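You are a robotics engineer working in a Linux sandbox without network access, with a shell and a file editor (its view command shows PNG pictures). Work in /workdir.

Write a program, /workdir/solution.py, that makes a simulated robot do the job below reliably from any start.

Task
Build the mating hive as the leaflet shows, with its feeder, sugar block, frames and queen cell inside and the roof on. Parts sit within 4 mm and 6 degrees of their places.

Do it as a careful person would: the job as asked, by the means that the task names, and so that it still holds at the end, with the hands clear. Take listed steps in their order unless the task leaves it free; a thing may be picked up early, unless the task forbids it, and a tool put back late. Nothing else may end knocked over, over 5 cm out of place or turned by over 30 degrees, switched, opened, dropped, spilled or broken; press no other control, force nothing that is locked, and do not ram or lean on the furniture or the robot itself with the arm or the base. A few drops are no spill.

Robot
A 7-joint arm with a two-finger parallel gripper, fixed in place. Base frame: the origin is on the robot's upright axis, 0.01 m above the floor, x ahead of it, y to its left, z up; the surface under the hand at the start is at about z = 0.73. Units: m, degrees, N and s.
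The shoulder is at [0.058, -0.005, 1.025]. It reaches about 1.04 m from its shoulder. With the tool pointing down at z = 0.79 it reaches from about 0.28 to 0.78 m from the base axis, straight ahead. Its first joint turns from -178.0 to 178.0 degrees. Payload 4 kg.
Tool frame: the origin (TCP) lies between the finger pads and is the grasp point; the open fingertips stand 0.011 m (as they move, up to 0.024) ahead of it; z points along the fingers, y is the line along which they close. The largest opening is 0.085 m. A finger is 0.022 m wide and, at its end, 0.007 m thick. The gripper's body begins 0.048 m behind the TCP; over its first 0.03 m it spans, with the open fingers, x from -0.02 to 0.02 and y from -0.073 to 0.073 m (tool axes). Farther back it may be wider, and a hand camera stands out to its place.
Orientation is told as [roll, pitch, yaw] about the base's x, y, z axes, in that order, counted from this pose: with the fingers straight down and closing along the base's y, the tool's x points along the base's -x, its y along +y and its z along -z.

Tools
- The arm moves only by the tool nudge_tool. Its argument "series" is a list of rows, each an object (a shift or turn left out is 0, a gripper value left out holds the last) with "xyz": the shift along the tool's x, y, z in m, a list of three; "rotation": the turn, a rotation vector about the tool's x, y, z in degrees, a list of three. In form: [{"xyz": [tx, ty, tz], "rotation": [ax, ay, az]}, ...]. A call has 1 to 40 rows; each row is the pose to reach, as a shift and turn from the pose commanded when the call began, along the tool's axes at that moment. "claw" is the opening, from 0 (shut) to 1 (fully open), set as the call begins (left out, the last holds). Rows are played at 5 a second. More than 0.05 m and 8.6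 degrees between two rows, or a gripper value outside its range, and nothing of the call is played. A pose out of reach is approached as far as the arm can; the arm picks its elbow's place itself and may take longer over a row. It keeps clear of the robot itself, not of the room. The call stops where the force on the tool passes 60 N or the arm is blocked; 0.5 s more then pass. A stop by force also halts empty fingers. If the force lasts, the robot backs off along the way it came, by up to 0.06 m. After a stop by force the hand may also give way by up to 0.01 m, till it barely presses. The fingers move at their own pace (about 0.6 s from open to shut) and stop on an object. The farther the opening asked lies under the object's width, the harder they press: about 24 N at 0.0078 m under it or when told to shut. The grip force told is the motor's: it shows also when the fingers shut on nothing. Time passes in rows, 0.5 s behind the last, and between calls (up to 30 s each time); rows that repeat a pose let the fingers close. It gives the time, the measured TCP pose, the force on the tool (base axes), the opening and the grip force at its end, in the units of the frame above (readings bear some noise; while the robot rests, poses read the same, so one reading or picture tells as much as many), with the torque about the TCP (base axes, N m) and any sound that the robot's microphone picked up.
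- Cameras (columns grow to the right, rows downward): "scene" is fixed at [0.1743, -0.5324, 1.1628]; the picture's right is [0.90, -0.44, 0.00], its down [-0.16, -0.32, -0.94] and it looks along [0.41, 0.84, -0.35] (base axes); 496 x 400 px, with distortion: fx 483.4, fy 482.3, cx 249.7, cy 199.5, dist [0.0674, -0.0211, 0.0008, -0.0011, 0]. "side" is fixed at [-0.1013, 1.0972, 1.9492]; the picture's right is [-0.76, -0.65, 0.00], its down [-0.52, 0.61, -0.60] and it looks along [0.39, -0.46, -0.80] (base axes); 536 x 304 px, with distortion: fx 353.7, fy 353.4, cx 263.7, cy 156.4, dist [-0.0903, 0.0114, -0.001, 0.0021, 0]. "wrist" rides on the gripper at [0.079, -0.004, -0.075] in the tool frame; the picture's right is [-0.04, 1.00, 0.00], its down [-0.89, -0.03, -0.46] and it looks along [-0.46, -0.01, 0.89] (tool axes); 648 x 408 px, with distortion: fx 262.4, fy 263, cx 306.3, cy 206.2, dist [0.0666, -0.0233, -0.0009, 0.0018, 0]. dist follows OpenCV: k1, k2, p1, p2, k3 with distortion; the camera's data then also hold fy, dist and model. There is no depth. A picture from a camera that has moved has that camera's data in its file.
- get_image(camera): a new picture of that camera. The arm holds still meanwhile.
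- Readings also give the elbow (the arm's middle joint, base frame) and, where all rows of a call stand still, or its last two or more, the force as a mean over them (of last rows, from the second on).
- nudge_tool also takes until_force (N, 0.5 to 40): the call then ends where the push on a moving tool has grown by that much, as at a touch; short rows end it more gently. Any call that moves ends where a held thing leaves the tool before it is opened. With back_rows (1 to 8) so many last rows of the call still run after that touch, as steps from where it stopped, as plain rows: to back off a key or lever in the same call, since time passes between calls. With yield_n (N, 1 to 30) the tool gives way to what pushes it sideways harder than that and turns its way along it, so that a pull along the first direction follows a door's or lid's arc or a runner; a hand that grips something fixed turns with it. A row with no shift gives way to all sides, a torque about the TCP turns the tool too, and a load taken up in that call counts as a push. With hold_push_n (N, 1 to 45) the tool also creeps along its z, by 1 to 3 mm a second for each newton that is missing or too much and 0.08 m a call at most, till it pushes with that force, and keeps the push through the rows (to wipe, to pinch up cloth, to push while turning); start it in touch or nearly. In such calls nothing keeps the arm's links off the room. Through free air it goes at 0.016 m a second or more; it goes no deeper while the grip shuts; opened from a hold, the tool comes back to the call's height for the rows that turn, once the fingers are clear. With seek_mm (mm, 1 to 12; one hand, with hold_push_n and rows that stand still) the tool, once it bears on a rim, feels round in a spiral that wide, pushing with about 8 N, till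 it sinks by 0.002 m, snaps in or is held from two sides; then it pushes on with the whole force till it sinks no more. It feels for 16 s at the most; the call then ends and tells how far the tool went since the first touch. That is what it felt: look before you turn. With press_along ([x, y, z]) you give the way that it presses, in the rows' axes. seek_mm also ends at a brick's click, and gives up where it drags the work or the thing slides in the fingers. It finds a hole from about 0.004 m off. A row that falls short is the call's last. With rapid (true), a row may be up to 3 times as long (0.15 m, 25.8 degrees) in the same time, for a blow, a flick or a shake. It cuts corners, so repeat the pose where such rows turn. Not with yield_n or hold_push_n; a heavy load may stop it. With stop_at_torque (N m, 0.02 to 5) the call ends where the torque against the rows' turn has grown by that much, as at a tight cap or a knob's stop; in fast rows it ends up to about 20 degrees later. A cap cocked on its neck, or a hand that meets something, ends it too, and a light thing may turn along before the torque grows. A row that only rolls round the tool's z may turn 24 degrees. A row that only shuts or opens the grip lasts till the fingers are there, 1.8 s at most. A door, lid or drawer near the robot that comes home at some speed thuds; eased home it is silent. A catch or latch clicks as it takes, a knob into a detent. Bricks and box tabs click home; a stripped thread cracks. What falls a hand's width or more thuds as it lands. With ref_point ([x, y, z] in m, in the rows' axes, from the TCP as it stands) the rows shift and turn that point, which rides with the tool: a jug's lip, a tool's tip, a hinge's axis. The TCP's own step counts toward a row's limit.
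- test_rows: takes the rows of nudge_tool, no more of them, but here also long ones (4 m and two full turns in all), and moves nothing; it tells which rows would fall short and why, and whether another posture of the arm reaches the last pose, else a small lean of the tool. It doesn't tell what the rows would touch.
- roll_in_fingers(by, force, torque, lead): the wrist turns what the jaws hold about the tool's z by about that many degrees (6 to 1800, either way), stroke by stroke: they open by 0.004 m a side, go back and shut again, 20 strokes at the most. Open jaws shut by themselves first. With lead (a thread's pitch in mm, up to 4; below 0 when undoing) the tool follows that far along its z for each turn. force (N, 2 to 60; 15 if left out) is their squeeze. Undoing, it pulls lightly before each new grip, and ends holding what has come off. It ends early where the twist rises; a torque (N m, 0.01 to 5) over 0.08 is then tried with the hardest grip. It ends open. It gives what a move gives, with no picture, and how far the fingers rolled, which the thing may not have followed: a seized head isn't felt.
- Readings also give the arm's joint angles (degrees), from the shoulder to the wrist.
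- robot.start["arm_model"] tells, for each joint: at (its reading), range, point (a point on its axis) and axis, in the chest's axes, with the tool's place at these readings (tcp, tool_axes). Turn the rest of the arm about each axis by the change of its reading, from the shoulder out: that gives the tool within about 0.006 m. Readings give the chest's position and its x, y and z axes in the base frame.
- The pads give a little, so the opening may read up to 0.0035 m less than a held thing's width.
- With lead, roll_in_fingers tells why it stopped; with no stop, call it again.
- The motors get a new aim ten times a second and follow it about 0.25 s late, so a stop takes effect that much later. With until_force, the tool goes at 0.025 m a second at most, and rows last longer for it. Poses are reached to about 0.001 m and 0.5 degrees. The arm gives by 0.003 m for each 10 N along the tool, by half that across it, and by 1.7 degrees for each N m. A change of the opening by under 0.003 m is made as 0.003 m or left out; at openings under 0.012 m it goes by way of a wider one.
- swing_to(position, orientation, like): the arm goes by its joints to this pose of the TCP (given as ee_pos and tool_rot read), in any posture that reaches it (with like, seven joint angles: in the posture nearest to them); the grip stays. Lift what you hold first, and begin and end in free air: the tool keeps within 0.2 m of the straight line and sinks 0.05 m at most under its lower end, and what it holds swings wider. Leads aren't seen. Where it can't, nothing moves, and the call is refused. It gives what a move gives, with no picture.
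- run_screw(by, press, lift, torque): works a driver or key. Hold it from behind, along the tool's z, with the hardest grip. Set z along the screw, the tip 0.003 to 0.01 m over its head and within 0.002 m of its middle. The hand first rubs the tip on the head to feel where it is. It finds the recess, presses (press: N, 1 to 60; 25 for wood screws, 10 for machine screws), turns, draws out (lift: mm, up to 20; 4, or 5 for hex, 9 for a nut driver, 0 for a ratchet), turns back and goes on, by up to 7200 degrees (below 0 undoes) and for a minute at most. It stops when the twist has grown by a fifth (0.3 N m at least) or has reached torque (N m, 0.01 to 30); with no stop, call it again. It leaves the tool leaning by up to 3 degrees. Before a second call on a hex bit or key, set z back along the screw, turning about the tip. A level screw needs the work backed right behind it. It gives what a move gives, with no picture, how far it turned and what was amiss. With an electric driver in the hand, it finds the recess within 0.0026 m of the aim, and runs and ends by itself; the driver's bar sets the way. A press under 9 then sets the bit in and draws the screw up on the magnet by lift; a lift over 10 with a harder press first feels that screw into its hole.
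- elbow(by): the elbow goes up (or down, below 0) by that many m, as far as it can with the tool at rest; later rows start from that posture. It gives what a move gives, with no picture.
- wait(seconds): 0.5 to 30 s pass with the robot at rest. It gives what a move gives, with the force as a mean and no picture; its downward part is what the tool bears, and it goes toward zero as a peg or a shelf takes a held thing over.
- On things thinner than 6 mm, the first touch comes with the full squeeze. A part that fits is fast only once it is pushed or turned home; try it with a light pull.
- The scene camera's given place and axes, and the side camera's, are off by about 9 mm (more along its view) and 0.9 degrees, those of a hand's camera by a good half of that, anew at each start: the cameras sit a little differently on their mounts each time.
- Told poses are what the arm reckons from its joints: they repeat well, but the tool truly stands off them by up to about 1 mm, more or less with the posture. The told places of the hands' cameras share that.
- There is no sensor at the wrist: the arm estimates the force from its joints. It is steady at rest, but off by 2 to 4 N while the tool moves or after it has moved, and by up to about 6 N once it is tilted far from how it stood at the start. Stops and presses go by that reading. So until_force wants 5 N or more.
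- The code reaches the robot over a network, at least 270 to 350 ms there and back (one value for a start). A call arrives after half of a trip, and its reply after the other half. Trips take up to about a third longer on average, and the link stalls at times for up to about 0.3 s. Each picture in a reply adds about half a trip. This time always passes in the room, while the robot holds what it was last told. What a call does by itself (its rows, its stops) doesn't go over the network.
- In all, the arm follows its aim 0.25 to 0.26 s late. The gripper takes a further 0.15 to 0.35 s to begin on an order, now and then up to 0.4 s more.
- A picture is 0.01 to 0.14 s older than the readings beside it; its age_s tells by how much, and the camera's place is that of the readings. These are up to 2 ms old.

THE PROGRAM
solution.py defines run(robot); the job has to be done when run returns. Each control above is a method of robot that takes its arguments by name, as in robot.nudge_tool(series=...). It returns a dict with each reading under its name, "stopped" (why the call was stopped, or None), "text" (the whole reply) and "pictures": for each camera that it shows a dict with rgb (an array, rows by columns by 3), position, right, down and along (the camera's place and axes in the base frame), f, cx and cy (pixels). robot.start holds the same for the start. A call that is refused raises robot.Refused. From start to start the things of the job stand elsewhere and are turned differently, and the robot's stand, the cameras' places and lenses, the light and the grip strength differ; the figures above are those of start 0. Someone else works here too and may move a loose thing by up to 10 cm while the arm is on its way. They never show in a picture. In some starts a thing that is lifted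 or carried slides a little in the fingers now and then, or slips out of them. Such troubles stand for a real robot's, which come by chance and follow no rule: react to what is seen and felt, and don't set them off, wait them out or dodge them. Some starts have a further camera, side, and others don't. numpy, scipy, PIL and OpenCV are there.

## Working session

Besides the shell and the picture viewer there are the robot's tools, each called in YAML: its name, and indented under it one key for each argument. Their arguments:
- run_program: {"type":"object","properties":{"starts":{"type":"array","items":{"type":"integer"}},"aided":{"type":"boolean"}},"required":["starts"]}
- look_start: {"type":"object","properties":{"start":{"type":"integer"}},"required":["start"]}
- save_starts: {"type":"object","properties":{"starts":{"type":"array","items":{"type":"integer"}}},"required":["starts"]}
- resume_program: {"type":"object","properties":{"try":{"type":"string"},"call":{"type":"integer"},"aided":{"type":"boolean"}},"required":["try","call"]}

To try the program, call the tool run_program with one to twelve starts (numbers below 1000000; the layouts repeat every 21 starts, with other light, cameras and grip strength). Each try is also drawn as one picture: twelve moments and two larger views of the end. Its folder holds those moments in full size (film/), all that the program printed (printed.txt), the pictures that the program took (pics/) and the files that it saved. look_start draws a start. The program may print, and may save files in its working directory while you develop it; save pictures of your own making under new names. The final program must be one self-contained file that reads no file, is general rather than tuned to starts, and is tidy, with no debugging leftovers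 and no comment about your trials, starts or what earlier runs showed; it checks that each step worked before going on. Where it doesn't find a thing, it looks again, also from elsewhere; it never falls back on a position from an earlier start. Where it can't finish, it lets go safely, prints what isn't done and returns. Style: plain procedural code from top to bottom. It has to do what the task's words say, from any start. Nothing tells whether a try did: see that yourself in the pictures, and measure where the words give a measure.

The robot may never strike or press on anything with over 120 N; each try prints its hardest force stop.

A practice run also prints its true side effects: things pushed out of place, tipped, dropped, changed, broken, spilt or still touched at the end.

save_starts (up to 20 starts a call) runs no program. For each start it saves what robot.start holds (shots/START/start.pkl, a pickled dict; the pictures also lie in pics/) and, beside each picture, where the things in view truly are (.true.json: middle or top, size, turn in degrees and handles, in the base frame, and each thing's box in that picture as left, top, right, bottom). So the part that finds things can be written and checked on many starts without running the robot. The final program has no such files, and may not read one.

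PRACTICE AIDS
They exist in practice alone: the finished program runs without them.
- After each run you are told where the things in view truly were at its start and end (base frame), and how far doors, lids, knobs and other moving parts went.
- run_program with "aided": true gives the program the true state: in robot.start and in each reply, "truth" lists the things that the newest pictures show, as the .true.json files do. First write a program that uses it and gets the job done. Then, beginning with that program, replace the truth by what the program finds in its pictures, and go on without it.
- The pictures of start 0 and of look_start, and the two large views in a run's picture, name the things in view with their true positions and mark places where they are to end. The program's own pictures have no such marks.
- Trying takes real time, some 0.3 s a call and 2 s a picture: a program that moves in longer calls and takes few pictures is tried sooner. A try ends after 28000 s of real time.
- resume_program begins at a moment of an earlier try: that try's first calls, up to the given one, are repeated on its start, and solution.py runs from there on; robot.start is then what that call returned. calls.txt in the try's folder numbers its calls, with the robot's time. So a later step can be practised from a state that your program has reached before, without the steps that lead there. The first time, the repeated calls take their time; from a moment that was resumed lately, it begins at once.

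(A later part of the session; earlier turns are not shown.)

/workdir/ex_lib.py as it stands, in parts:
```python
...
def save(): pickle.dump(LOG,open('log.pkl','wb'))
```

```bash
cd /workdir; python - <<'EOF'
from PIL import Image, ImageDraw
ims=[]
for s in range(176,188):
    im=Image.open(f'runs/040_start{s}/film.png').convert('RGB'); w,h=im.size
    c=im.crop((0,int(h*0.6),w//2,h)).resize((480,300)); ImageDraw.Draw(c).text((3,3),str(s),fill='white'); ims.append(c)
o=Image.new('RGB',(1440,1200))
for k,c in enumerate(ims): o.paste(c,(k%3*480,k//3*300))
o.save('/tmp/ends040.png')
EOF
grep -nE "open\(|pickle|truth|trace|time\.sleep|import " solution.py; grep -n "#" solution.py | grep -iE "start [0-9]|trial|run [0-9]|earlier|debug" ; sed -n 1,16p solution.py; tail -45 solution.py
```

```text
7:import functools
8:import itertools
9:import re
11:import cv2
12:import numpy as np
13:from scipy.spatial import ConvexHull, cKDTree
14:from scipy.spatial.transform import Rotation
"""Builds the mating hive, part by part in the order of the leaflet.

The hand's camera finds the things by fitting their shapes to the edges in its pictures. For each part the program
chooses a grip that the arm can take at both ends of the way, feels the part into its place and looks how it sits
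before it goes on. A part that has been moved, or has slipped out, is sought and taken anew.
"""
import functools
import itertools
import re

import cv2
import numpy as np
from scipy.spatial import ConvexHull, cKDTree
from scipy.spatial.transform import Rotation

MM = 0.001
    return plan is not None


def undone(steps):
    return [step for step in steps if not any(thing.get("step") == step for thing in THINGS)]


def build(robot):
    """Work through the leaflet's steps, with several tries at each."""
    order = steps_in_order()
    patience = dict.fromkeys(order, 18)
    while steps := undone(order):
        if patience[steps[0]] <= 0:
            raise Trouble(f"found no way to build in the {steps[0][0]}")
        try:
            patience[steps[0]] -= 1 if work_on(robot, steps) else 9
        except (Trouble, robot.Refused) as trouble:
            patience[steps[0]] -= 1
            print(f"{steps[0][0]}: {trouble}; trying again")


def leave(robot):
    """End with the hand empty and clear of everything."""
    try:
        free_hand(robot)
    except (Trouble, robot.Refused):
        if holding():
            feel(robot, [raised(NOW["aim"], NOW["table"] - NOW["aim"][2, 3])])
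            let_go(robot)
        glide(robot, way_out(NOW["aim"], load()), 0.012, 3.0)


def run(robot):
    """Find the things, build the hive and take the hand away."""
    THINGS.clear()
    NOW.update({"held": None, "eye fix": np.eye(4), "table": NOMINAL_TABLE, "wrist margin": 0.0})
    note(robot.start)
    NOW.update(aim=NOW["tool"], mount=inv(NOW["tool"]) @ camera_pose(robot.start["pictures"]["wrist"]))
    try:
        find_everything(robot)
        build(robot)
        print("The hive is built.")
    except (Trouble, robot.Refused) as trouble:
        print(f"Stopped: {trouble}. Not built in:", ", ".join(step[0] for step in undone(STEPS)))
    leave(robot)
```

View /tmp/ends040.png

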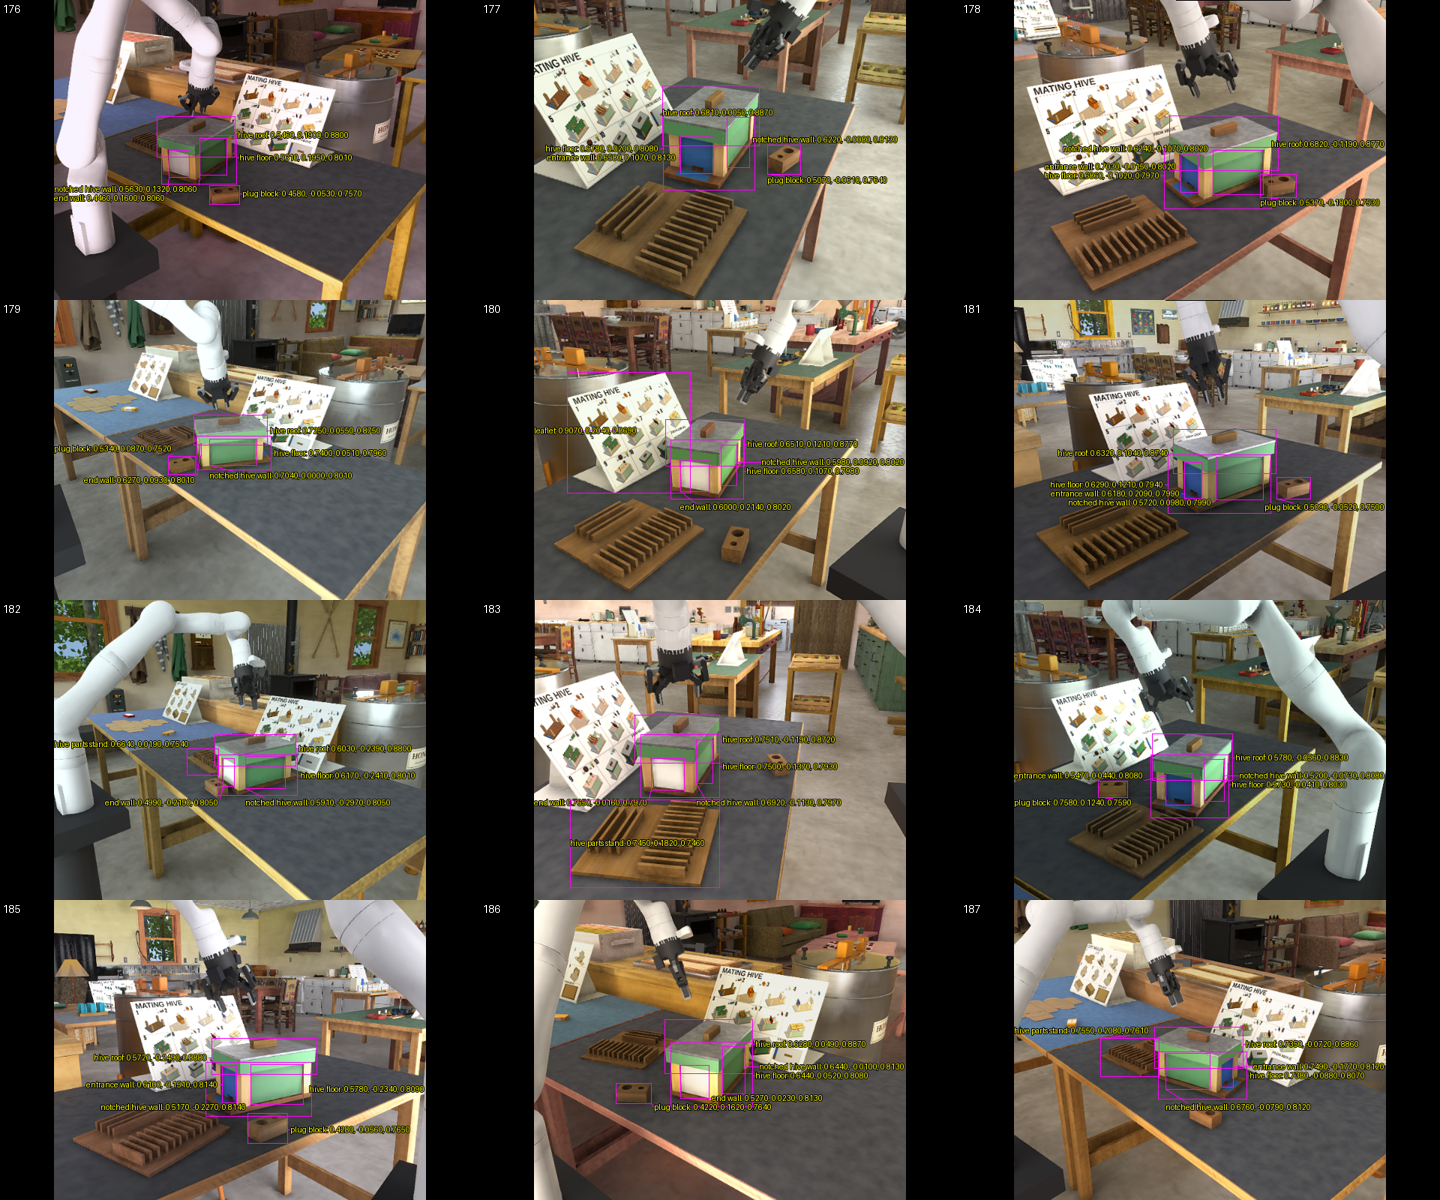

